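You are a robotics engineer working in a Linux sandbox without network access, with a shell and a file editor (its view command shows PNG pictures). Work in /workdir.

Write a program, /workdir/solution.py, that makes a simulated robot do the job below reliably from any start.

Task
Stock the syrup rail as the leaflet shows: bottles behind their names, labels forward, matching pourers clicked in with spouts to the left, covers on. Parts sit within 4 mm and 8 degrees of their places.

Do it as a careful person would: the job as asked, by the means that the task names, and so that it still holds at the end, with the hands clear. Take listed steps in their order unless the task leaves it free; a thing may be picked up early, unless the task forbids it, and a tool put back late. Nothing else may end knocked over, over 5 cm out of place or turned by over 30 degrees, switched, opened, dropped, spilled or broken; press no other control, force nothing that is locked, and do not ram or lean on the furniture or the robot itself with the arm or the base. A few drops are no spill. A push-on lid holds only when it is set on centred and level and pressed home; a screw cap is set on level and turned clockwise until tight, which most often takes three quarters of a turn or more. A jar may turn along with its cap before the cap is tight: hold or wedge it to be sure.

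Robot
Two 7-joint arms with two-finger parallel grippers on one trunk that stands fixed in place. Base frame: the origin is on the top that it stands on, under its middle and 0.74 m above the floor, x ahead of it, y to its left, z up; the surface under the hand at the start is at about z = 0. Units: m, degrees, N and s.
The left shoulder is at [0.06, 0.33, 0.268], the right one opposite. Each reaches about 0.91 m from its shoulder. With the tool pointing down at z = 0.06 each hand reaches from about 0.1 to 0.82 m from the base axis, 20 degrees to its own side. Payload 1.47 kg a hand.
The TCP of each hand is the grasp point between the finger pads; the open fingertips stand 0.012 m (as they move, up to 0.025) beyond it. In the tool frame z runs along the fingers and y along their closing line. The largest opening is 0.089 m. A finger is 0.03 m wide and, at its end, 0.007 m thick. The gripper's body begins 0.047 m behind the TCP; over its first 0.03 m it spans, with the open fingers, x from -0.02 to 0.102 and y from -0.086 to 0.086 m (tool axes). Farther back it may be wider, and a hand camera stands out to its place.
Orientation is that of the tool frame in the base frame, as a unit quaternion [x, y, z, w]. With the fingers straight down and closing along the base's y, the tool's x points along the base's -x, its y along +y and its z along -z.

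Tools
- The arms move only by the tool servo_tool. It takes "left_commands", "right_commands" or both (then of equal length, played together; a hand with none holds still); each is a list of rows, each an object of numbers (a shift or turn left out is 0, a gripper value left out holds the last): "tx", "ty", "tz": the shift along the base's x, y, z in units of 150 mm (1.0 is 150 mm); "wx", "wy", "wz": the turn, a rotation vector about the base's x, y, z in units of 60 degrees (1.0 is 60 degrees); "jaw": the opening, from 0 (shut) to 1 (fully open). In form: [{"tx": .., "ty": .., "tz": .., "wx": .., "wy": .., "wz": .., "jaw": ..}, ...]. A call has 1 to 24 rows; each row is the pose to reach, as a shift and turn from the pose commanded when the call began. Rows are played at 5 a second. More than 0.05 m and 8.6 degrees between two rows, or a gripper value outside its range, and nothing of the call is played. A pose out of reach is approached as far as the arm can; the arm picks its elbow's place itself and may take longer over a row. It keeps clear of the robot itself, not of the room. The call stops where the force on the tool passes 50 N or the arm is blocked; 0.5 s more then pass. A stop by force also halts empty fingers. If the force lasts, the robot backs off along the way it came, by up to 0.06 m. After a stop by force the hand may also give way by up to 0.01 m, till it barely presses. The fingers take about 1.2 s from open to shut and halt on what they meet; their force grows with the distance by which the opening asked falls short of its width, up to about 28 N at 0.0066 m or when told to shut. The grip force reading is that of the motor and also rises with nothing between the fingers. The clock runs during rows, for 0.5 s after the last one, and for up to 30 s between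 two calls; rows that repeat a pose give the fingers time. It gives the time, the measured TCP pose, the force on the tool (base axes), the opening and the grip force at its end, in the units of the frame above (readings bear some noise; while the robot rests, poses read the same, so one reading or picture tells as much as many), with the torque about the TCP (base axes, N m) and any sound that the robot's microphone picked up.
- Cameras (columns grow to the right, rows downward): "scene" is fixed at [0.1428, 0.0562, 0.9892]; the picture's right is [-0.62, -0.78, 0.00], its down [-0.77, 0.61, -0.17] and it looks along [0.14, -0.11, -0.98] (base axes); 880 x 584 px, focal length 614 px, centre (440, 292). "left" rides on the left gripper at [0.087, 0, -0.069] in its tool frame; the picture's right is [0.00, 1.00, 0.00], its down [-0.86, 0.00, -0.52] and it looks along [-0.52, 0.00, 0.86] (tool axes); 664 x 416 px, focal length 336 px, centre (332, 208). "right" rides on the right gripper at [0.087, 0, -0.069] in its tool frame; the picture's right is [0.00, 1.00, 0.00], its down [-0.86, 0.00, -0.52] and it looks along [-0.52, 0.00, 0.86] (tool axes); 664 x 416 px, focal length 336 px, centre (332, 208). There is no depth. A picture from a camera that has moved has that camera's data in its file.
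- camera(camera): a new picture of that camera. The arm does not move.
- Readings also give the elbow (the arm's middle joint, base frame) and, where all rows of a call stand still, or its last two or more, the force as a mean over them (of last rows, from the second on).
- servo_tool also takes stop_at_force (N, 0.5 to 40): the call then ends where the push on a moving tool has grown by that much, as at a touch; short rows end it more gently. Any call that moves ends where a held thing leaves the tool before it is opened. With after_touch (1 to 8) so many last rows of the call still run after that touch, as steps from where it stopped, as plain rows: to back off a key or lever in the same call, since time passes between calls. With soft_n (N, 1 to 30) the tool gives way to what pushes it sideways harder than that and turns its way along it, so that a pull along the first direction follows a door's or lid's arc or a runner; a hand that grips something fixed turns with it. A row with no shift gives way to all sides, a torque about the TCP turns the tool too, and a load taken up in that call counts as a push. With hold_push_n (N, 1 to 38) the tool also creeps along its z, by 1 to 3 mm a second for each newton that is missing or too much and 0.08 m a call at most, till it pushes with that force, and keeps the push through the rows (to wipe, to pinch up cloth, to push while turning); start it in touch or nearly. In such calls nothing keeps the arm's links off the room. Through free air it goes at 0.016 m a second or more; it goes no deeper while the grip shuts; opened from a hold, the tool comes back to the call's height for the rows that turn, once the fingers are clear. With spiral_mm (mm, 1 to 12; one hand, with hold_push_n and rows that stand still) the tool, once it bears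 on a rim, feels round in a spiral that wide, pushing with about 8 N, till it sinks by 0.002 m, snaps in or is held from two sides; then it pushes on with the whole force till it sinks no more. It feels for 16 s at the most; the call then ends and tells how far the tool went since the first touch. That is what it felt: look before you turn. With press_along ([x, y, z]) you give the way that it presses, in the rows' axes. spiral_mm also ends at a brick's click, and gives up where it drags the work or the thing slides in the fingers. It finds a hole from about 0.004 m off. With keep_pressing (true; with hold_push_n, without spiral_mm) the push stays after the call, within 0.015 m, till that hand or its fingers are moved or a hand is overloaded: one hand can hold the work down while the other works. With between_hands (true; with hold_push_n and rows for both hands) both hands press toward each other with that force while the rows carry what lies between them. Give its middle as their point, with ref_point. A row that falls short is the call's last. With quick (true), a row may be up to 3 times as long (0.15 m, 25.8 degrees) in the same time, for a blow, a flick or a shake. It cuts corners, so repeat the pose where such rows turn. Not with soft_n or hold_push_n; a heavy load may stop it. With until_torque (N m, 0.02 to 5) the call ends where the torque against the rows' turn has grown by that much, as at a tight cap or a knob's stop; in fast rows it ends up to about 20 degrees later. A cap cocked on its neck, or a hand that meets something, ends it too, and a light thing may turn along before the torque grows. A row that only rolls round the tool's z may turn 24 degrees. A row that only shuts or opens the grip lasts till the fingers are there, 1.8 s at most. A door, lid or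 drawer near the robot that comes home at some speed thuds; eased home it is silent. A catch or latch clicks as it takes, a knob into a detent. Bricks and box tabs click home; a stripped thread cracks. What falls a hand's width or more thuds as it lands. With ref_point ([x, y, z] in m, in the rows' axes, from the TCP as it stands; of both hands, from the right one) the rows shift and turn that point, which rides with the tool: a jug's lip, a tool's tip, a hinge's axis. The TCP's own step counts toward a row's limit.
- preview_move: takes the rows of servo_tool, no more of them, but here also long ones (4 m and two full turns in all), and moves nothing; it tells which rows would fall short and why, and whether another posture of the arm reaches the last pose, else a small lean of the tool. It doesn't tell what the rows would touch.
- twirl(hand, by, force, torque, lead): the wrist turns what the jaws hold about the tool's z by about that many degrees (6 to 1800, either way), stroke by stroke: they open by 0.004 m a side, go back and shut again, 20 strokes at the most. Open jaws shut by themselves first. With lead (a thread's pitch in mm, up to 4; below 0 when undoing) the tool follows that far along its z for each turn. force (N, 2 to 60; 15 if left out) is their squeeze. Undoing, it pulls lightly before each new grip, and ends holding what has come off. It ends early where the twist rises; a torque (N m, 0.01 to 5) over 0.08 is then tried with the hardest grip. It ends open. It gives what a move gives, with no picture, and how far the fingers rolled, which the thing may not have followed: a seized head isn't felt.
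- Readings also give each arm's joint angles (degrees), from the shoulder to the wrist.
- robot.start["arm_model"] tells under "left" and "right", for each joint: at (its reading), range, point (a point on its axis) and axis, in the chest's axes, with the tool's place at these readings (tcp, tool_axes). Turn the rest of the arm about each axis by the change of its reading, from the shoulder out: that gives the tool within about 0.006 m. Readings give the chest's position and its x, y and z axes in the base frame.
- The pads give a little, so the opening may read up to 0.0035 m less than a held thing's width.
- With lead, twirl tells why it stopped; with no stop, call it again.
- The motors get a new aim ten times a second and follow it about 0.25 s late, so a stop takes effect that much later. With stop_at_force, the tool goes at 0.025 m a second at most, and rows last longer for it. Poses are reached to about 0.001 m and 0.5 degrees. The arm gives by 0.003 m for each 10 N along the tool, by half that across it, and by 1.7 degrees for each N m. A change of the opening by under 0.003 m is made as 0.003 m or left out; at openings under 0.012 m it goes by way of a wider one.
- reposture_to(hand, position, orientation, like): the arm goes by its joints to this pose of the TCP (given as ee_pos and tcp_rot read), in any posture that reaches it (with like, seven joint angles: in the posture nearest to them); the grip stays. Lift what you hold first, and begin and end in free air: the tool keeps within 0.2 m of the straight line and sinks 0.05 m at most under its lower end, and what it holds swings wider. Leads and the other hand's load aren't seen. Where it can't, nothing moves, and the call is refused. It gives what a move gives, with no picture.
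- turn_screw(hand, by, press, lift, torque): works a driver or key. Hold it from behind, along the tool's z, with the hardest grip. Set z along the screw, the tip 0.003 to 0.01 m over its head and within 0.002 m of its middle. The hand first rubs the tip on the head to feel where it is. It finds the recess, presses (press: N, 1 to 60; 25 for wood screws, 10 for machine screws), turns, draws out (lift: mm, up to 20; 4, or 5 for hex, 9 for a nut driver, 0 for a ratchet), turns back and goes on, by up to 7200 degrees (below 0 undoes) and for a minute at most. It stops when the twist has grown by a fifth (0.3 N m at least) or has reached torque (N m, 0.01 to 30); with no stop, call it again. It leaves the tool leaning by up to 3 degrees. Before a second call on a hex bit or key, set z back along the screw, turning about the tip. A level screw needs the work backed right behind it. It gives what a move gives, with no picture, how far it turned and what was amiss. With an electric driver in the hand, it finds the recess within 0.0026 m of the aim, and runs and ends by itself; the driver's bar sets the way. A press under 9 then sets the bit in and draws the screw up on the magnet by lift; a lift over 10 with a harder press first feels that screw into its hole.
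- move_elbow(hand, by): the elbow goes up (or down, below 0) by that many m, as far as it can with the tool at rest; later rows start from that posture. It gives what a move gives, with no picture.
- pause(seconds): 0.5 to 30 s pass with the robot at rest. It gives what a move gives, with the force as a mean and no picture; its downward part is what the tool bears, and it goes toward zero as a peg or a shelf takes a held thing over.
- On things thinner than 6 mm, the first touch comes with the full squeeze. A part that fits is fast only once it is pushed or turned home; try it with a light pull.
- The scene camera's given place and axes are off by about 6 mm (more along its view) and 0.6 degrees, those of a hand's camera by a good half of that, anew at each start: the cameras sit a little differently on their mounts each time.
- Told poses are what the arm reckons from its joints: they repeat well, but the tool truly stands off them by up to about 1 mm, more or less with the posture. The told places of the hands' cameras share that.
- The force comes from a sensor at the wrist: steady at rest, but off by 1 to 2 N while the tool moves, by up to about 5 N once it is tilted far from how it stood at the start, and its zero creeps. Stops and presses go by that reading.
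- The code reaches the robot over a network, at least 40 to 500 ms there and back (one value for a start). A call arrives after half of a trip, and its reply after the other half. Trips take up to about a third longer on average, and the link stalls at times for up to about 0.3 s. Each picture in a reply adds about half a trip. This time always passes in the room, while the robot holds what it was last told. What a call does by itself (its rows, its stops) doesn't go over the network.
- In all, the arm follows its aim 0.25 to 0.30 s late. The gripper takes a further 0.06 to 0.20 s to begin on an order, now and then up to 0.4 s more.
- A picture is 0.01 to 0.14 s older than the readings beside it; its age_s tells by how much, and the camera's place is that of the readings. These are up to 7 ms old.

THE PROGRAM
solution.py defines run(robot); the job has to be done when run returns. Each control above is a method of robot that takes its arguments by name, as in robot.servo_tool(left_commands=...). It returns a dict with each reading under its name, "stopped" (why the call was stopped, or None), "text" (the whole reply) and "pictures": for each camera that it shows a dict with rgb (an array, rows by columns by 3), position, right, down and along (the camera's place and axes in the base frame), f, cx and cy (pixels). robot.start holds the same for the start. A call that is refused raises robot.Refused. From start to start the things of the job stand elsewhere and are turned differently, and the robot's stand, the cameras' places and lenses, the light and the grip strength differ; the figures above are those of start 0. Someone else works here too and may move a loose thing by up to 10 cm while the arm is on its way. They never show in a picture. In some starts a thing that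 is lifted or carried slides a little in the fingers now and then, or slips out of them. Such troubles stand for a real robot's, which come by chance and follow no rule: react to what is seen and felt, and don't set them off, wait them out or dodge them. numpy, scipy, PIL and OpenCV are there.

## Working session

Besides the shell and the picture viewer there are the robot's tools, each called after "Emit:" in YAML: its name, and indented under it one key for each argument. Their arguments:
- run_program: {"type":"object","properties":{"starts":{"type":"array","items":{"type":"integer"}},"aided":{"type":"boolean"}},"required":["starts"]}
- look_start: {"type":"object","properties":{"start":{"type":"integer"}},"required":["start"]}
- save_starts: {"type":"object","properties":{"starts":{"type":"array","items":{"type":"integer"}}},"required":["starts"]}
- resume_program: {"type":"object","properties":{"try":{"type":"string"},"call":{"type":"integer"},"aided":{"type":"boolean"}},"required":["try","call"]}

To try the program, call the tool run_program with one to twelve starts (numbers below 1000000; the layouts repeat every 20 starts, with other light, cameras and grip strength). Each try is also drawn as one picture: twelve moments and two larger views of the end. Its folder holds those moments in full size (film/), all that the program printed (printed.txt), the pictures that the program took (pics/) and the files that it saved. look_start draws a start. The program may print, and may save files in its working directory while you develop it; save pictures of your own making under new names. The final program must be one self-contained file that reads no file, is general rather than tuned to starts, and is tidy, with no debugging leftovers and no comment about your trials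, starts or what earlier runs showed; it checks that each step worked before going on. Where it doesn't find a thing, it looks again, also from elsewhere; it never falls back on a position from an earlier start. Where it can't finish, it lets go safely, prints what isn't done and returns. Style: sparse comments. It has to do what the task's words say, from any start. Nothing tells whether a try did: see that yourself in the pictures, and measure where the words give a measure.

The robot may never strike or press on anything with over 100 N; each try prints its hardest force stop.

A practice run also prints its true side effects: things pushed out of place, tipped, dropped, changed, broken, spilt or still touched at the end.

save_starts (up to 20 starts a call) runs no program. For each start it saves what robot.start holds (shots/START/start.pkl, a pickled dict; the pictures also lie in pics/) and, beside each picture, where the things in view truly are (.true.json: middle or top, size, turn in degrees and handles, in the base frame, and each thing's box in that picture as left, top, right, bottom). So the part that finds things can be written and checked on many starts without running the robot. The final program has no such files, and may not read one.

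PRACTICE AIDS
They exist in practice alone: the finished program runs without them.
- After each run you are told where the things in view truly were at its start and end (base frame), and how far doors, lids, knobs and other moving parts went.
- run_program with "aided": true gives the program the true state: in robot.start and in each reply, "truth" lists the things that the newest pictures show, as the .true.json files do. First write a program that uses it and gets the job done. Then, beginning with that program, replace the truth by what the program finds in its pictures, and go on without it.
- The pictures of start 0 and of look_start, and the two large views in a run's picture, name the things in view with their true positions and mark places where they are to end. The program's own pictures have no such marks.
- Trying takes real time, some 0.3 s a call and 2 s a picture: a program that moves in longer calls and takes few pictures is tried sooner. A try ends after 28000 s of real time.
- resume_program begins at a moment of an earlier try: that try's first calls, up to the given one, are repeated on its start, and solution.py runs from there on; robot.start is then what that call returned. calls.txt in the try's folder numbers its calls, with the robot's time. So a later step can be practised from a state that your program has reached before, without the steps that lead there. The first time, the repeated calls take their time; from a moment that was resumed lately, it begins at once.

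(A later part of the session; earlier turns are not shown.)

```bash
cd /workdir && ls && wc -l src/*.py && cat build.py && cat mkres.py && cat src/x_r.py
```

```text
base0.py
build.py
cal0.py
covp.pkl
ds.py
dsx.py
e.py
ed.py
fits.py
fl.py
fl2.py
lib0.py
m1.py
mkres.py
mount0.npy
mv.py
pics
plan.py
runs
shots
sl.py
slips.py
solution.py
src
src_bak1
src_bak2
src_bak3
start0
t.py
t2.py
truth_all.txt
v
vis0.py
   217 src/a_aided.py
    90 src/a_motion.py
   111 src/dev.py
   644 src/j1.py
   198 src/m1.py
    32 src/probe1.py
    34 src/probe2.py
   344 src/v1.py
    68 src/v2.py
   132 src/v3.py
    27 src/x_bfall.py
    10 src/x_bottles.py
    37 src/x_cfall.py
    17 src/x_cov.py
    60 src/x_drop.py
    45 src/x_fall.py
    29 src/x_hang.py
    37 src/x_near.py
    10 src/x_prep.py
    25 src/x_t.py
  2167 total
import sys
src=''.join(open(f'src/{n}.py').read() for n in ('v1','v2','v3','m1','j1'))
if sys.argv[1]=='final':
    src=''.join(l for l in src.splitlines(True) if not l.rstrip().endswith('#DEV'))
else:
    src+=''.join(open(f'src/{n}.py').read() for n in ['dev']+sys.argv[2:])
open('solution.py','w').write(src); compile(src,'solution.py','exec'); print(len(src.splitlines()),'lines')
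import sys
run,shape,syrup=sys.argv[1:4]
open('src/x_r.py','w').write(f'''

def _run(robot):
    job = Job(robot)
    DEV.restore(job, '/workdir/runs/{run}/state_{shape}_{syrup}.pkl')
    shape = {shape.upper()}
    job.upset.add(shape.name); job.last_seen = job.arm.position
    job.things = [t for t in job.things if not (t.shape is shape and t.syrup in ('{syrup}', None) and t not in job.placed.values())]
    try:
        job.stock(shape, '{syrup}')
    except Setback as s:
        DEV.say('FAILED', s)
''')cat: src/x_r.py: No such file or directory
```

```bash
cd /workdir && cat src/j1.py
```

```text
TRIES = 4
OVERVIEWS = [(0.38, -0.06, 0.39, 0), (0.34, -0.1, 0.37, -90), (0.42, 0.08, 0.39, -20), (0.26, -0.06, 0.39, 190)]
CLOSE_VIEWS = [(0.085, 0), (0.085, 0.04), (0.14, 0), (0.14, 0.05), (0.14, 0.1), (0.21, 0), (0.21, 0.07), (0.21, 0.14)]


class Thing:
    def __init__(self, shape, syrup, foot):
        self.shape, self.syrup, self.foot = shape, syrup, foot
        self.views = []

    def posts(self):
        return [(*self.foot[:2], radius, self.foot[2] + top) for radius, top in self.shape.bulk]

    def replaces(self, other):
        if self.syrup and (self.shape, self.syrup) == (other.shape, other.syrup):
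            return True
        return np.linalg.norm(self.foot - other.foot) < 0.022


class Job:
    def __init__(self, robot):
        self.robot, self.arm = robot, Arm(robot)
        self.mount, self.rail, self.slots = np.zeros(6), None, None
        self.things, self.placed, self.block = [], {}, []
        self.doubted, self.blocked, self.upset, self.last_seen = [], [], set(), None
        self.target, self.held, self.origin = None, None, None

    def look(self):
        return View(self.robot.camera(camera='left')['pictures']['left'], self.mount)

    def remember(self, thing):
        self.things = [other for other in self.things if not thing.replaces(other)] + [thing]

    def posts(self, without=None):
        posts = TRUNK + [post for thing in self.things if thing not in (without, self.held) for post in thing.posts()]
        if self.rail:
            posts += [(*self.rail.at(back, left)[:2], 0.014, RAIL_TOP)
                      for back in (-0.021, 0.021) for left in np.linspace(-0.136, 0.136, 14)]
            # The leaflet leans back behind the rail.
            posts += [(*self.rail.at(10 + back, 0)[:2], 10, top)
                      for back, top in ((0.125, 0.05), (0.145, 0.1), (0.165, 0.17), (0.19, 0.27))]
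        return np.array(posts)

    def way(self, pose, start=None, margin=MARGIN):
        """The stops on a clear way to a pose: straight, or else over everything."""
        start = self.arm.pose if start is None else start
        if clearance(np.linspace(start, pose, 24), self.posts()) > margin:
            return [pose]
        return [raised(start), raised(pose), pose]

    def travel(self, pose):
        for stop in self.way(pose):
            self.arm.move(stop)

    def was_blocked(self, pose):
        """How often the fingers met something when they went down like this."""
        return sum(apart(pose, other) < 0.012 and abs(wrap(2 * (pose[3] - other[3]))) < 50 for other in self.blocked)

    def descend(self, height):
        if self.arm.lower(height, 5) and self.arm.position[2] > height + 0.003:
            self.blocked.append(self.arm.pose)
            raise Setback('the fingers met something on the way down')

    def choose(self, position, wish, gripped=None, depth=0.0, aside=0.0, leans=LEANS):
        """A pose at a position, headed near a wish, with room and reach for the hand down to a depth."""
        posts, options, refused = self.posts(gripped), [], []
        for turn in np.arange(-180, 180, 5):
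            pose = posed(position + aside * unit(wish + turn), wish + turn, leans)
            if pose is not None and raised(pose)[2] > TRAVEL - 0.003:
                low = shifted(pose, -depth * UP)
                room = clearance(np.vstack([np.linspace(low, pose, 3), np.linspace(pose, raised(pose), 5)]), posts)
                if room > -0.003:
                    cost = abs(turn) + 2 * pose[4] + 15000 * max(MARGIN - room, 0) + 300 * self.was_blocked(pose)
                    options.append((cost, pose, low))
        for _, pose, low in sorted(options, key=lambda option: option[0]):
            if all(abs(pose[3] - heading) > 14 for heading in refused):
                if self.arm.reaches(self.way(pose) + [low]):
                    DEV.say('    choose', pose, 'wish', round(wrap(wish)), 'room', round(clearance(np.linspace(low, pose, 3), posts) * 1e3), refused) if depth or refused else 0  #DEV
                    return pose
                refused.append(pose[3])
        raise Setback('the hand has no room or reach')

    def look_from(self, position, heading):
        """A view from a position, or from as near to it as the arm gets; None if it has no way there."""
        for pull in np.arange(0, 0.35, 0.02):
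            pose = posed(position - pull * unit(outward(position)), heading, [0])
            if pose is not None:
                if clearance(pose[None], self.posts()) < MARGIN or not self.arm.reaches(self.way(pose)):
                    break
                self.travel(pose)
                return self.look()
        return None

    def overviews(self):
        views = (self.look_from(np.array(pose[:3]), pose[3]) for pose in OVERVIEWS)
        return (view for view in views if view)

    def survey(self, view, shape):
        """The loose things of a shape in a view, the likeliest first."""
        found, posts = [], np.array(TRUNK + [post for thing in self.placed.values() for post in thing.posts()])
        for syrup in [s for s in SYRUPS if (shape.name, s) not in self.placed] if shape.tint else [None]:
            hits = [(fit, Thing(shape, syrup, foot)) for fit, foot in search(view, shape, self.rail.middle, syrup)
                    if fit > shape.least_fit and not hidden(foot + 0.03 * UP, view.position, posts)
                    and all(apart(foot, place) > 0.01 for place in self.doubted)]
            found += hits[:1 if syrup else 4]
        for _, thing in found:
            self.remember(thing)
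        DEV.survey(found, self)  #DEV
        return [thing for _, thing in found]

    def prepare(self):
        """Clear the right arm away, find the rail, calibrate the camera on it and read its names."""
        for heading in (self.arm.pose[3], -60):
            self.arm.move(np.array([0.4, 0.12, 0.39, heading, 0, 0]))
        self.arm.jaws(OPENING)
        park_right_arm(self.robot)
        for overview in self.overviews():
            rail, fit = find_rail(overview)
            DEV.say('rail', rail.middle, rail.turn, fit)  #DEV
            if fit > 0.6:
                break
        else:
            raise Setback('the rail was not found')
        views = [overview]
        for back, left, height, heading in ((0, 0.08, 0.28, 0), (0, -0.06, 0.28, -90), (-0.07, 0, 0.3, 190)):
            views.append(self.look_from(np.r_[rail.at(back, left)[:2], height], rail.turn + heading))
        views = [view for view in views if view]
        self.mount, self.rail = calibrate(views, rail)
        self.last_seen = self.rail.middle
        DEV.calibrated(self, views)  #DEV
        self.slots = self.rail.names(views[-1])
        for left in (0.05, -0.05):
            if not self.slots:
                view = self.look_from(self.rail.at(-0.09, left) + 0.22 * UP, self.rail.turn + 200)
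                self.slots = view and self.rail.names(view)
        if not self.slots:
            raise Setback('the names on the rail could not be read')
        for shape in (BOTTLE, POURER, COVER):
            self.survey(overview, shape)
        self.block = [(*thing.foot[:2], 0.03, 0.034) for thing in self.things if thing.shape is POURER]

    def find(self, shape, syrup):
        """Look for a loose thing round where it was last seen, then over the whole board; stand it up if it lies."""
        def wanted(things):
            return [thing for thing in things if thing.shape is shape and thing.syrup in (syrup, None)
                    and thing not in self.placed.values()]

        upset, syrup, laid = shape.name in self.upset, syrup if shape.tint else None, np.zeros(3)
        for _ in range(2 * TRIES):
            known, studied = [thing.foot for thing in wanted(self.things)] or [self.last_seen], []
            near = np.r_[np.mean(known, axis=0)[:2], 0.31]
            nearby = (self.look_from(near + 0.03 * unit(heading), heading)
                      for heading in outward(near) + np.array([-45, 50, 135, -130]))
            for view in filter(None, chain(nearby, self.overviews())):
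                found = wanted(self.survey(view, shape))
                if found and not (upset and (shape is COVER or self.crowded(found[0]))):
                    return found[0]
                suspects = chain((thing.foot + 0.02 * UP for thing in found), self.suspects(view, shape, syrup))
                lie = upset and next(filter(None, (self.study(hub, shape, syrup, studied) for hub in suspects)), None)
                if lie:
                    thing = Thing(shape, syrup, lie.hub - FALLEN[shape.name].hub * UP)
                    self.things = [other for other in self.things if not (wanted([other]) and thing.replaces(other))]
                    if lie.tilt == 0 and not self.crowded(thing):
                        self.remember(thing)
                        return thing
                    # The two ends of a lying cover look alike, but those of one that stood upside down are known.
                    if slanted(lie.azimuth, lie.tilt) @ laid < -0.8:
                        lie = lie._replace(azimuth=lie.azimuth + 180)
                    laid = self.right(FALLEN[shape.name], lie) * (lie.tilt == 180)
                    break
            else:
                break
        self.last_seen, self.doubted = near, []
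        self.things = [thing for thing in self.things if not wanted([thing])]
        self.upset.add(shape.name)
        raise Setback(f'the {shape.name} was not found standing')

    def crowded(self, thing):
        """Whether the hand can't take a standing thing from above."""
        with suppress(Setback):
            self.approach(thing, outward(thing.foot))
            return False
        return True

    def suspects(self, view, shape, syrup):
        """Places in a view where a fallen thing may lie, the likeliest first."""
        lies = search_fallen(view, FALLEN[shape.name], self.rail.middle, self.posts(), syrup)
        DEV.say('  fallen?', [(round(lie.fit, 2), lie.hub[:2]) for lie in lies if lie.fit > .3])  #DEV
        yield from (lie.hub for lie in sorted(lies, key=lambda lie: -lie.fit) if lie.fit > (0.35 if syrup else 0.5))

    def study(self, hub, shape, syrup, studied):
        """How a thing stands or lies near a place that was not studied yet; None if it is not there."""
        if any(apart(hub, other) < 0.02 for other in studied):
            return None
        studied.append(hub)
        fallen, views = FALLEN[shape.name], self.close_views(hub)
        DEV.say('    views', len(views), hub) if len(views) < 2 else 0  #DEV
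        if len(views) < 2:
            return None
        foot, fit = locate(views, shape, np.r_[hub[:2], 0], 0.02, (0, 0.006, 0.012, 0.018))
        # Upside down, a cover shows much the same outline, but seems to float.
        floating = foot[2] - self.rail.ground(foot)
        if fit < 0.58:
            lie = locate_fallen(views, fallen, hub)
        elif shape is COVER and floating > 0.0043:
            lie = Lie(fit, foot + (fallen.hub - floating) * UP, 0, 180)
        else:
            lie = Lie(fit, foot + fallen.hub * UP, 0, 0)
        DEV.lie(shape, syrup, lie, views)  #DEV
        if lie.fit > fallen.least_fit and all(coloured(view, lie.hub[None], syrup) for view in views):
            return lie
        return None

    def close_views(self, hub):
        """Two views of a place near the ground, with nothing in the way."""
        posts, views = self.posts(), []
        others = posts[apart(posts, hub) > 0.015] + [0, 0, 0.008, 0.008]
        headings = sorted(outward(hub) + np.arange(-150, 151, 25), key=lambda heading: abs(heading - self.arm.pose[3]))
        for (distance, aside), lean, heading in product(CLOSE_VIEWS, (0, 15, 30), headings):
            pose = posed(hub - distance * slanted(heading, 180 - lean) + aside * unit(heading), heading, [lean])
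            if len(views) < 2 and pose is not None and clearance(np.linspace(pose, raised(pose), 5), posts) > MARGIN:
                eye = pose[:3] + tool_axes(pose) @ CAMERA
                if (all(apart(eye, view.position) > 0.1 for view in views)
                        and not hidden(hub, eye, others) and self.arm.reaches(self.way(pose))):
                    self.travel(pose)
                    views.append(self.look())
        return views

    def bench(self):
        """The place in front of the rail with most room for the hand to swing."""
        def room(spot):
            poses = np.array([[*spot[:2], 0.035, self.rail.turn + heading, lean, 0]
                              for heading, lean in ((-70, LEAST_LEAN), (-100, LEAST_LEAN), (-80, 0), (-80, 50))])
            return min(clearance(poses, posts, 0.06), 0.025)

        posts = np.vstack([self.posts(), *self.block])
        return max((self.rail.at(back, left) for left in (0, 0.04, -0.04, 0.08, -0.08) for back in (-0.14, -0.12)), key=room)

    def stance(self, hub, heading, lean, opening, posts):
        """The pose that has a hub between the pads, and a cost for its lack of room; None if there is none."""
        pose = posed(hub - 0.006 * slanted(heading, 180 - lean), heading, [lean])
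        if pose is None:
            return None
        centres = hand_centres(pose[None], opening)[0]
        lift = max(0.004 - (centres[:, 2] - HAND[:, 3] - self.rail.ground(centres)).min(), 0)
        pose = shifted(pose, lift * UP)
        room = clearance(np.linspace(pose, at_height(pose, HOVER), 7), posts, opening)
        cost = lean ** 2 / 40 + 8000 * lift + 15000 * max(0.007 - room, 0) + 500 * self.was_blocked(pose)
        return (cost, pose) if lift < 0.007 and room > -0.003 else None

    def handlings(self, fallen, lie):
        """Ways to take a fallen thing to the bench, as (grip, rest, opening); those that raise it most come first.

        Leaning the hand raises it. What can't be raised is laid down along the rail, where it can be.
        """
        posts, bench, options = np.vstack([self.posts(), *self.block]), self.bench(), []
        holds = product([lie.azimuth], fallen.skews) if lie.tilt % 180 else product(range(0, 180, 15), [0])
        tilts = {tilt for tilt in (0, fallen.slack, fallen.tilts[0], lie.tilt) if tilt <= lie.tilt}
        for (azimuth, skew), side, lean, tilt in product(holds, (1, -1), range(LEAST_LEAN, MOST_LEAN + 1, 5), tilts):
            end, offset = lean + side * (lie.tilt - tilt), skew + 90 * (1 - side)
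            opening = fallen.girth + 0.018 + (0 if fallen.crest and skew > 45 else 0.022 * abs(np.sin(np.radians(skew))))
            crest = fallen.crest * (skew > 45) * UP
            grip = (LEAST_LEAN <= end <= MOST_LEAN and (skew == 0 or tilt == lie.tilt)
                    and self.stance(lie.hub + crest, azimuth + offset, lean, opening, posts))
            sink = np.array(fallen.profile) - [0, fallen.hub]
            hub = np.r_[bench[:2], BOARD_TOP + (sink @ [np.sin(np.radians(tilt)), -np.cos(np.radians(tilt))]).max()]
            for turn in (0, 25, -25, 50, -50) if grip else ():
< truncated lines 270-345 >
...ottle):
        """The bearing of a bottle's label, looking from more sides till an end of it shows."""
        for side in (1, -1, 1):
            angle, ends = label_bearing(bottle.views, bottle.foot)
            if ends and len(bottle.views) > 1:
                break
            self.observe(bottle, angle + side * (-45 if wrap(angle - outward(bottle.foot)) > 0 else 45))
        return label_bearing(bottle.views, bottle.foot)[0]

    def label_error(self, bottle):
        return DEV.angle('label', bottle, wrap(self.rail.turn + 180 - self.label(bottle)))  #DEV
        return wrap(self.rail.turn + 180 - self.label(bottle))

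    def bottle_error(self, pourer):
        """The label's error, as the views of the pourer on that bottle show it."""
        angle, ends = label_bearing(pourer.views, np.r_[pourer.foot[:2], BOTTLE.seat])
        DEV.angle(f'label{ends}', self.placed['bottle', pourer.syrup], wrap(self.rail.turn + 180 - angle))  #DEV
        return wrap(self.rail.turn + 180 - angle) if ends else 0.0

    def spout_error(self, pourer):
        return DEV.angle('spout', pourer, wrap(self.rail.turn + 90 - spout_bearing(pourer.views, pourer.foot)[0]))  #DEV
        return wrap(self.rail.turn + 90 - spout_bearing(pourer.views, pourer.foot)[0])

    def approach(self, thing, wish, least_lean=0):
        above = thing.shape.bulk[-1][1] + 0.03
        return self.choose(thing.foot + above * UP, wish, thing, above - thing.shape.pinch, leans=LEANS[LEANS >= least_lean])

    def grip(self, thing, wish, least_lean=0):
        arm, shape = self.arm, thing.shape
        self.travel(self.approach(thing, wish, least_lean))
        self.descend(thing.foot[2] + shape.pinch)
        foot, fit = locate([self.look()], shape, thing.foot, 0.005, free_height=False)
        DEV.located('around', thing, foot, fit, self)  #DEV
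        if fit < 0.3 or apart(foot, thing.foot) > 0.004:
            raise Setback(f'the {shape.name} is not between the fingers')
        arm.jaws(0)
        if abs(arm.width - shape.width) > 0.004:
            raise Setback(f'the fingers did not close on the {shape.name}')

    def check_grip(self):
        if abs(self.arm.width - self.held.shape.width) > 0.005:
            raise Setback(f'the {self.held.shape.name} slipped out of the fingers')

    def release(self, thing):
        self.arm.jaws(OPENING)
        self.held = None
        self.arm.move(raised(self.arm.pose, thing.foot[2] + thing.shape.bulk[-1][1] + 0.03), step=0.02)

    def lane(self, goal):
        """A low way for a held bottle, as its foot's height and the corners.

        Should it slip, its fall is short, but long enough to clear the fingers, which would drag it over.
        """
        posts, start = self.posts(), self.arm.position
        corners = [self.rail.at(back, left) for back in (-0.15, -0.12, -0.095, -0.078, -0.069, -0.04)
                   for left in np.arange(-0.28, 0.2, 0.02)]
        gate = goal - max((goal - self.rail.middle) @ self.rail.back + 0.076, 0) * self.rail.back
        for height, end in ((BOARD_TOP + 0.035, gate), (RAIL_TOP + 0.025, goal)):
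            if start[2] < height + BOTTLE.pinch + 0.02:
                way = route(start, end, corners, BOTTLE.bulk[0][0], posts[posts[:, 3] > height - 0.008])
                if way:
                    return height, way
        return 0.18, [goal[:2]]

    def low_stops(self, goal):
        """Stops that take a small thing just over the other loose ones to the free board in front of its place."""
        posts, start = self.posts(), raised(self.arm.pose, self.held.shape.bulk[-1][1] + 0.028 + self.held.shape.pinch)
        lefts = (np.array([start[:3], goal]) - self.rail.middle) @ self.rail.left
        least = min(clearance(start[None], posts) - 0.002, MARGIN)
        for back, twist in product((-0.12, -0.14, -0.16), (start[3] - outward(start), 0, -30, 30)):
            corners = [self.rail.at(back, left) for left in np.clip(lefts, -0.19, 0.19)]
            stops = [start] + [np.r_[corner[:2], start[2], outward(corner) + twist, start[4:]] for corner in corners]
            poses = np.vstack([np.linspace(a, b, 12) for a, b in zip(stops, stops[1:] + [raised(stops[-1])])])
            if clearance(poses, posts) > least and self.arm.reaches(stops):
                return stops
        return []

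    def carry(self, pose):
        """Take what the hand holds to a pose: a bottle between the others, and all else over them."""
        arm, shape = self.arm, self.held.shape
        if shape is not BOTTLE and arm.pose[2] < 0.15 < pose[2]:
            for stop in self.low_stops(pose[:3]):
                DEV.say('    low', stop)  #DEV
                arm.move(stop, step=0.025)
                self.check_grip()
        height, way = self.lane(pose[:3]) if shape is BOTTLE else (0.24, [pose[:2]])
        DEV.say('    route', np.array(way).ravel(), height)  #DEV
        height += shape.pinch
        over, twist = raised(pose, height), arm.pose[3] - outward(arm.pose)
        stops = [raised(arm.pose, height)]
        stops += [np.r_[corner, height, outward(corner) + twist, over[4:]] for corner in way]
        for stop in stops + [np.r_[way[-1], height, over[3:]], np.r_[way[-1], over[2:]], over, pose]:
            arm.move(stop, step=0.025)
            self.check_grip()

    def aim(self, syrup):
        """Line the held thing up over its place; gives the pads' height when it is home."""
        arm, shape, view = self.arm, self.held.shape, self.look()
        foot, fit = locate_held(view, shape, arm.position, arm.pose[3])
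        DEV.located('held', self.held, foot, fit, self); DEV.inhand(self, foot)  #DEV
        if fit < 0.3:
            raise Setback(f'the {shape.name} is not straight in the fingers')
        if shape is BOTTLE:
            empty = [self.slots[s] for s in SYRUPS if s != syrup and (shape.name, s) not in self.placed]
            rail = refit_rail([view], self.rail, empty, (3, 2))
            place, fit = rail.hole(self.slots[syrup]), rail.fit(view, empty)
        else:
            base = self.base(shape, syrup)
            place, fit = locate([view], base.shape, base.foot, 0.003, free_height=False)
        DEV.say('    target', (place - self.place(shape, syrup))[:2] * 1e3, round(fit, 2), 'shift', (place - foot)[:2] * 1e3)  #DEV
        if fit < 0.25:
            raise Setback(f'the place for the {shape.name} is not where it was expected')
        home = shape.seat + arm.position[2] - foot[2]
        arm.move(shifted(arm.pose, np.r_[(place - foot)[:2], 0]), step=0.005)
        return home

    def base(self, shape, syrup):
        return self.placed[BOTTLE.name if shape is POURER else POURER.name, syrup]

    def place(self, shape, syrup):
        spot = self.rail.hole(self.slots[syrup]) if shape is BOTTLE else self.base(shape, syrup).foot
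        return np.r_[spot[:2], shape.seat]

    def set_down(self, syrup):
        """Lower the held thing into its place, feeling for the opening if it lands on the rim."""
        arm, shape = self.arm, self.held.shape
        above = arm.pose[2]
        for feel in (False, False, True):
            home = self.aim(syrup)
            touched = arm.lower(home - 0.008, 5)
            DEV.say('    down', touched, round((arm.position[2] - home) * 1e3, 1), arm.push, arm.width)  #DEV
            self.check_grip()
            if feel and arm.position[2] > home + 0.006:
                arm.read(self.robot.servo_tool(left_commands=[{}] * 3, hold_push_n=8, spiral_mm=4,
                                               press_along=[0, 0, -1]), resync=True)
                arm.lower(home - 0.008, 3)
            if touched and arm.position[2] < home + 0.006:
                return
            arm.move(at_height(arm.pose, above), step=0.02)
        raise Setback(f'the {shape.name} did not go into its place')

    def transfer(self, thing, syrup):
        shape, place, self.target = thing.shape, self.place(thing.shape, syrup), thing
        self.observe(thing, self.arm.pose[3])
        if shape is BOTTLE:
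            turn = self.label_error(thing)
        else:
            self.observe(thing, outward(thing.foot) + (40 if self.arm.pose[3] < outward(thing.foot) else -40))
            turn = self.spout_error(thing) if shape is POURER else outward(place) - outward(thing.foot)
        above, depth = np.r_[place[:2], shape.entry + shape.pinch + 0.025], shape.entry + 0.025 - shape.seat
        under = thing if shape is BOTTLE else self.base(shape, syrup)
        # Share the turn between the two ends of the wrist's range, and lean as far as the place needs.
        self.grip(thing, outward(thing.foot) - wrap(turn - outward(place) + outward(thing.foot)) / 2,
                  self.choose(above, outward(place), under, depth)[4])
        self.held, self.origin = thing, self.arm.pose
        pose = self.choose(above, self.origin[3] + turn, under, depth, leans=self.origin[4:5])
        self.arm.move(shifted(self.arm.pose, 0.025 * UP), step=0.0125)
        self.carry(pose)
        self.set_down(syrup)
        thing.foot, self.target = place, None
        self.release(thing)

    def covered(self, place):
        """Whether a cover shows at a place; being clear, it may do so from one side only."""
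        for heading in (-125, -60, -205):
            self.travel(self.choose(place + 0.095 * UP, self.rail.turn + heading, aside=0.02))
            fit = locate([self.look()], SEATED_COVER, place, 0.002, free_height=False)[1]
            DEV.say('    covered', round(fit, 2))  #DEV
            if fit > 0.45:
                return True
        return False

    def arrived(self, shape, syrup):
        """Whether a thing is seen to sit in its place."""
        place = self.place(shape, syrup)
        thing = Thing(shape, syrup, place)
        if shape is COVER:
            seen = self.covered(place)
        else:
            try:
                self.inspect(thing)
                seen = np.linalg.norm(thing.foot - place) < 0.0045
            except Setback:
                seen = False
        if seen:
            self.remember(thing)
            self.placed[shape.name, syrup] = thing
        return seen

    def bring(self, shape, syrup):
        if self.origin is not None and self.arrived(shape, syrup):
            return
        self.transfer(self.find(shape, syrup), syrup)
        if not self.arrived(shape, syrup):
            raise Setback(f'the {shape.name} does not sit in its place')

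    def turn(self, thing, error, tolerance):
        """Turn a thing where it stands till its error is within a tolerance."""
        if len(thing.views) < 2:
            self.inspect(thing)
        for _ in range(TRIES):
            by = error(thing)
            if abs(by) <= tolerance:
                return
            thing.views = []
            self.grip(thing, outward(thing.foot) + np.clip(-60, -140 - min(by, 0), 140 - max(by, 0)))
            self.arm.move(shifted(self.arm.pose, np.zeros(3), by))
            self.release(thing)
            self.inspect(thing)
        raise Setback(f'the {thing.shape.name} did not turn to its bearing')

    def click(self, pourer):
        arm = self.arm
        self.turn(pourer, lambda thing: self.spout_error(thing) - self.bottle_error(thing), 3)
        pourer.views = []
        self.grip(pourer, self.rail.turn - 90)
        unloaded = arm.push
        clicked = arm.press(42)
        if not clicked:
            # A pourer that is fast lifts its bottle.
            arm.move(shifted(arm.pose, 0.006 * UP), step=0.003)
            clicked = unloaded - arm.weigh() > 2
            arm.lower(arm.pose[2] - 0.01, 5)
        self.release(pourer)
        if not clicked:
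            raise Setback('the pourer did not click in')

    def stand_up(self):
        """Hold a pourer that hangs by its spout upright, low over a free part of the board."""
        arm, spot = self.arm, self.bench()
        arm.move(raised(arm.pose, 0.29), step=0.02)
        for height in (0.29, 0.11):
            arm.move(np.r_[spot[:2], height, outward(spot), 0, 0], step=0.02)
        foot, fit = locate([self.look()], POURER, arm.position - POURER.pinch * UP, 0.012,
                           np.arange(-0.036, -0.008, 0.006), free_height=False)
        sway = -np.degrees(np.arctan2((foot - arm.position) @ unit(arm.pose[3] + 90), 0.025))
        DEV.located('hanging', self.held, foot, fit, self); DEV.say('    sway', sway)  #DEV
        if fit > 0.35:
            arm.move(np.r_[arm.pose[:5], sway])
        DEV.shot(self.held)  #DEV

    def recover(self):
        """Set down what the hand still holds, open it and rise."""
        arm, thing = self.arm, self.held
        for _ in range(2):
            with suppress(Setback):
                if thing and abs(arm.width - thing.shape.width) < 0.005:
                    self.carry(shifted(self.origin, 0.025 * UP))
                elif thing and thing.shape is POURER and arm.width > 0.002:
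                    self.stand_up()
                break
        if thing:
            if arm.width > 0.002:
                arm.lower(BOARD_TOP + 0.02, 5)
            self.upset.add(thing.shape.name)
        if self.target:
            self.last_seen = arm.position if thing else self.target.foot
            self.things = [other for other in self.things if other is not self.target]
        arm.jaws(OPENING)
        self.target = self.held = None
        with suppress(self.robot.Refused):
            arm.withdraw()

    def retry(self, step, *arguments):
        for _ in range(2 * TRIES):
            try:
                return step(*arguments)
            except (Setback, self.robot.Refused) as setback:
                reason = str(setback)
                DEV.say('SETBACK', reason, 'width', self.arm.width, self.arm.pose); held = self.held; DEV.shot(held)  #DEV
                self.recover()
                DEV.shot(held)  #DEV
        raise Setback(reason)

    def stock(self, shape, syrup):
        DEV.step(self, shape, syrup)  #DEV
        self.doubted, self.origin = [], None
        self.retry(self.bring, shape, syrup)
        thing = self.placed[shape.name, syrup]
        if shape is BOTTLE:
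            self.retry(self.turn, thing, self.label_error, 3)
        elif shape is POURER:
            self.retry(self.click, thing)
            # Once clicked in, the pourer turns its bottle along.
            self.retry(self.turn, thing, lambda thing: (self.spout_error(thing) + self.bottle_error(thing)) / 2, 2)


def run(robot):
    job = Job(robot)
    steps = [(shape, syrup) for shape in (BOTTLE, POURER, COVER) for syrup in SYRUPS]
    try:
        job.prepare()
        while steps:
            job.stock(*steps[0])
            steps.pop(0)
        job.travel(posed(np.array([0.36, 0.3, 0.33]), -60))
    except (Setback, robot.Refused) as setback:
        with suppress(Setback, robot.Refused):
            job.recover()
        print(f'Stopped because {setback}. Not done:', ', '.join(f'{syrup} {shape.name}' for shape, syrup in steps))
```

```bash
cd /workdir && sed -n 265,350p src/j1.py
```

```text
            grip = (LEAST_LEAN <= end <= MOST_LEAN and (skew == 0 or tilt == lie.tilt)
                    and self.stance(lie.hub + crest, azimuth + offset, lean, opening, posts))
            sink = np.array(fallen.profile) - [0, fallen.hub]
            hub = np.r_[bench[:2], BOARD_TOP + (sink @ [np.sin(np.radians(tilt)), -np.cos(np.radians(tilt))]).max()]
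            for turn in (0, 25, -25, 50, -50) if grip else ():
                rest = self.stance(hub + crest, self.rail.turn - 80 + turn + offset, end, opening, posts)
                if rest:
                    cost = 1.3 * grip[0] + rest[0] + abs(skew) + abs(turn) + 3 * tilt + 150 * (tilt == lie.tilt) + 1e4 * crest[2]
                    options.append((cost, grip[1], rest[1], opening))
        return [option[1:] for option in sorted(options, key=lambda option: option[0])]

    def low_way(self, grip, rest):
        """The stops between two poses near the ground, as low as the room in front of the rail allows."""
        posts, start, goal = self.posts(), at_height(grip, HOVER), at_height(rest, HOVER)
        least = min(clearance(np.array([start, goal]), posts) - 0.004, 0.02)
        aisle = np.r_[self.rail.at(-0.15, (start[:3] - self.rail.middle) @ self.rail.left)[:2], start[2:]]
        upright = [np.r_[pose[:4], 10, 0] for pose in (aisle, goal)]
        for corners in ([], [aisle], upright, [aisle, *upright]):
            stops = [start, *corners, goal]
            if clearance(np.vstack([np.linspace(a, b, 16) for a, b in zip(stops, stops[1:])]), posts) > least:
                return stops
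        return [start, raised(start), raised(goal), goal]

    def right(self, fallen, lie):
        """Take a fallen thing one step toward standing; gives the way its top then points."""
        @cache
        def reached(*pose):
            return arm.reaches(self.way(at_height(pose, HOVER)) + [np.array(pose)])

        arm, options = self.arm, self.handlings(fallen, lie)
        for grip, rest, opening in islice((o for o in options if reached(*o[0]) and reached(*o[1])), 40):
            there, across = self.way(at_height(grip, HOVER)), self.low_way(grip, rest) + [shifted(rest, 0.015 * UP)]
            if arm.reaches(there + [grip] + across + [rest]):
                break
        else:
            raise Setback('the hand has no room or reach for what has fallen')
        DEV.say('  right', grip, rest, round(opening, 3), len(there), len(across))  #DEV
        self.last_seen = lie.hub
        arm.jaws(opening)
        for stop in there + [at_height(grip, 0.09)]:
            arm.move(stop)
        self.descend(grip[2])
        arm.jaws(0)
        width = arm.width
        DEV.say('    gripped', width, arm.position)  #DEV
        try:
            for stop in across:
                if arm.width < 0.001:
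                    raise Setback('what has fallen is not in the fingers')
                arm.move(stop, step=0.025)
        finally:
            self.last_seen = arm.position
            if arm.width > 0.001:
                arm.lower(rest[2] - 0.006, 5)
            DEV.say('    rested', arm.width, arm.position)  #DEV
            arm.jaws(max(opening, min(width + 0.016, FULL_OPENING)))
            arm.move(at_height(arm.pose, HOVER), step=0.02)
            arm.jaws(OPENING)
        arm.withdraw()
        return tool_axes(rest) @ tool_axes(grip).T @ slanted(lie.azimuth, lie.tilt)

    def observe(self, thing, heading, aside=0.0):
        """Take one more view of a thing from just above it, and correct its place."""
        shape, first = thing.shape, not thing.views
        self.travel(self.choose(thing.foot + (shape.bulk[-1][1] + 0.04) * UP, heading, aside=aside))
        thing.views.append(self.look())
        reach, depths = (0.01, (-0.012, -0.006, 0, 0.006)) if first else (0.003, (-0.003, 0, 0.003))
        foot, _ = locate(thing.views, shape, thing.foot, reach, depths)
        DEV.located('observe', thing, foot, likeness(thing.views[-1:], shape, foot), self)  #DEV
        if likeness(thing.views[-1:], shape, foot) < shape.least_fit - (0 if first else 0.14):
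            self.doubted.append(thing.foot)
            raise Setback(f'the {shape.name} is not where it was expected')
        thing.foot = foot

    def inspect(self, thing):
        """Two fresh views of a thing that stands in the rail."""
        thing.views = []
        for heading in sorted(self.rail.turn + np.array([-205, -125]), key=lambda h: abs(h - self.arm.pose[3])):
            self.observe(thing, heading, aside=0.02)

    def label(self, bottle):
        """The bearing of a bottle's label, looking from more sides till an end of it shows."""
        for side in (1, -1, 1):
            angle, ends = label_bearing(bottle.views, bottle.foot)
            if ends and len(bottle.views) > 1:
                break
```

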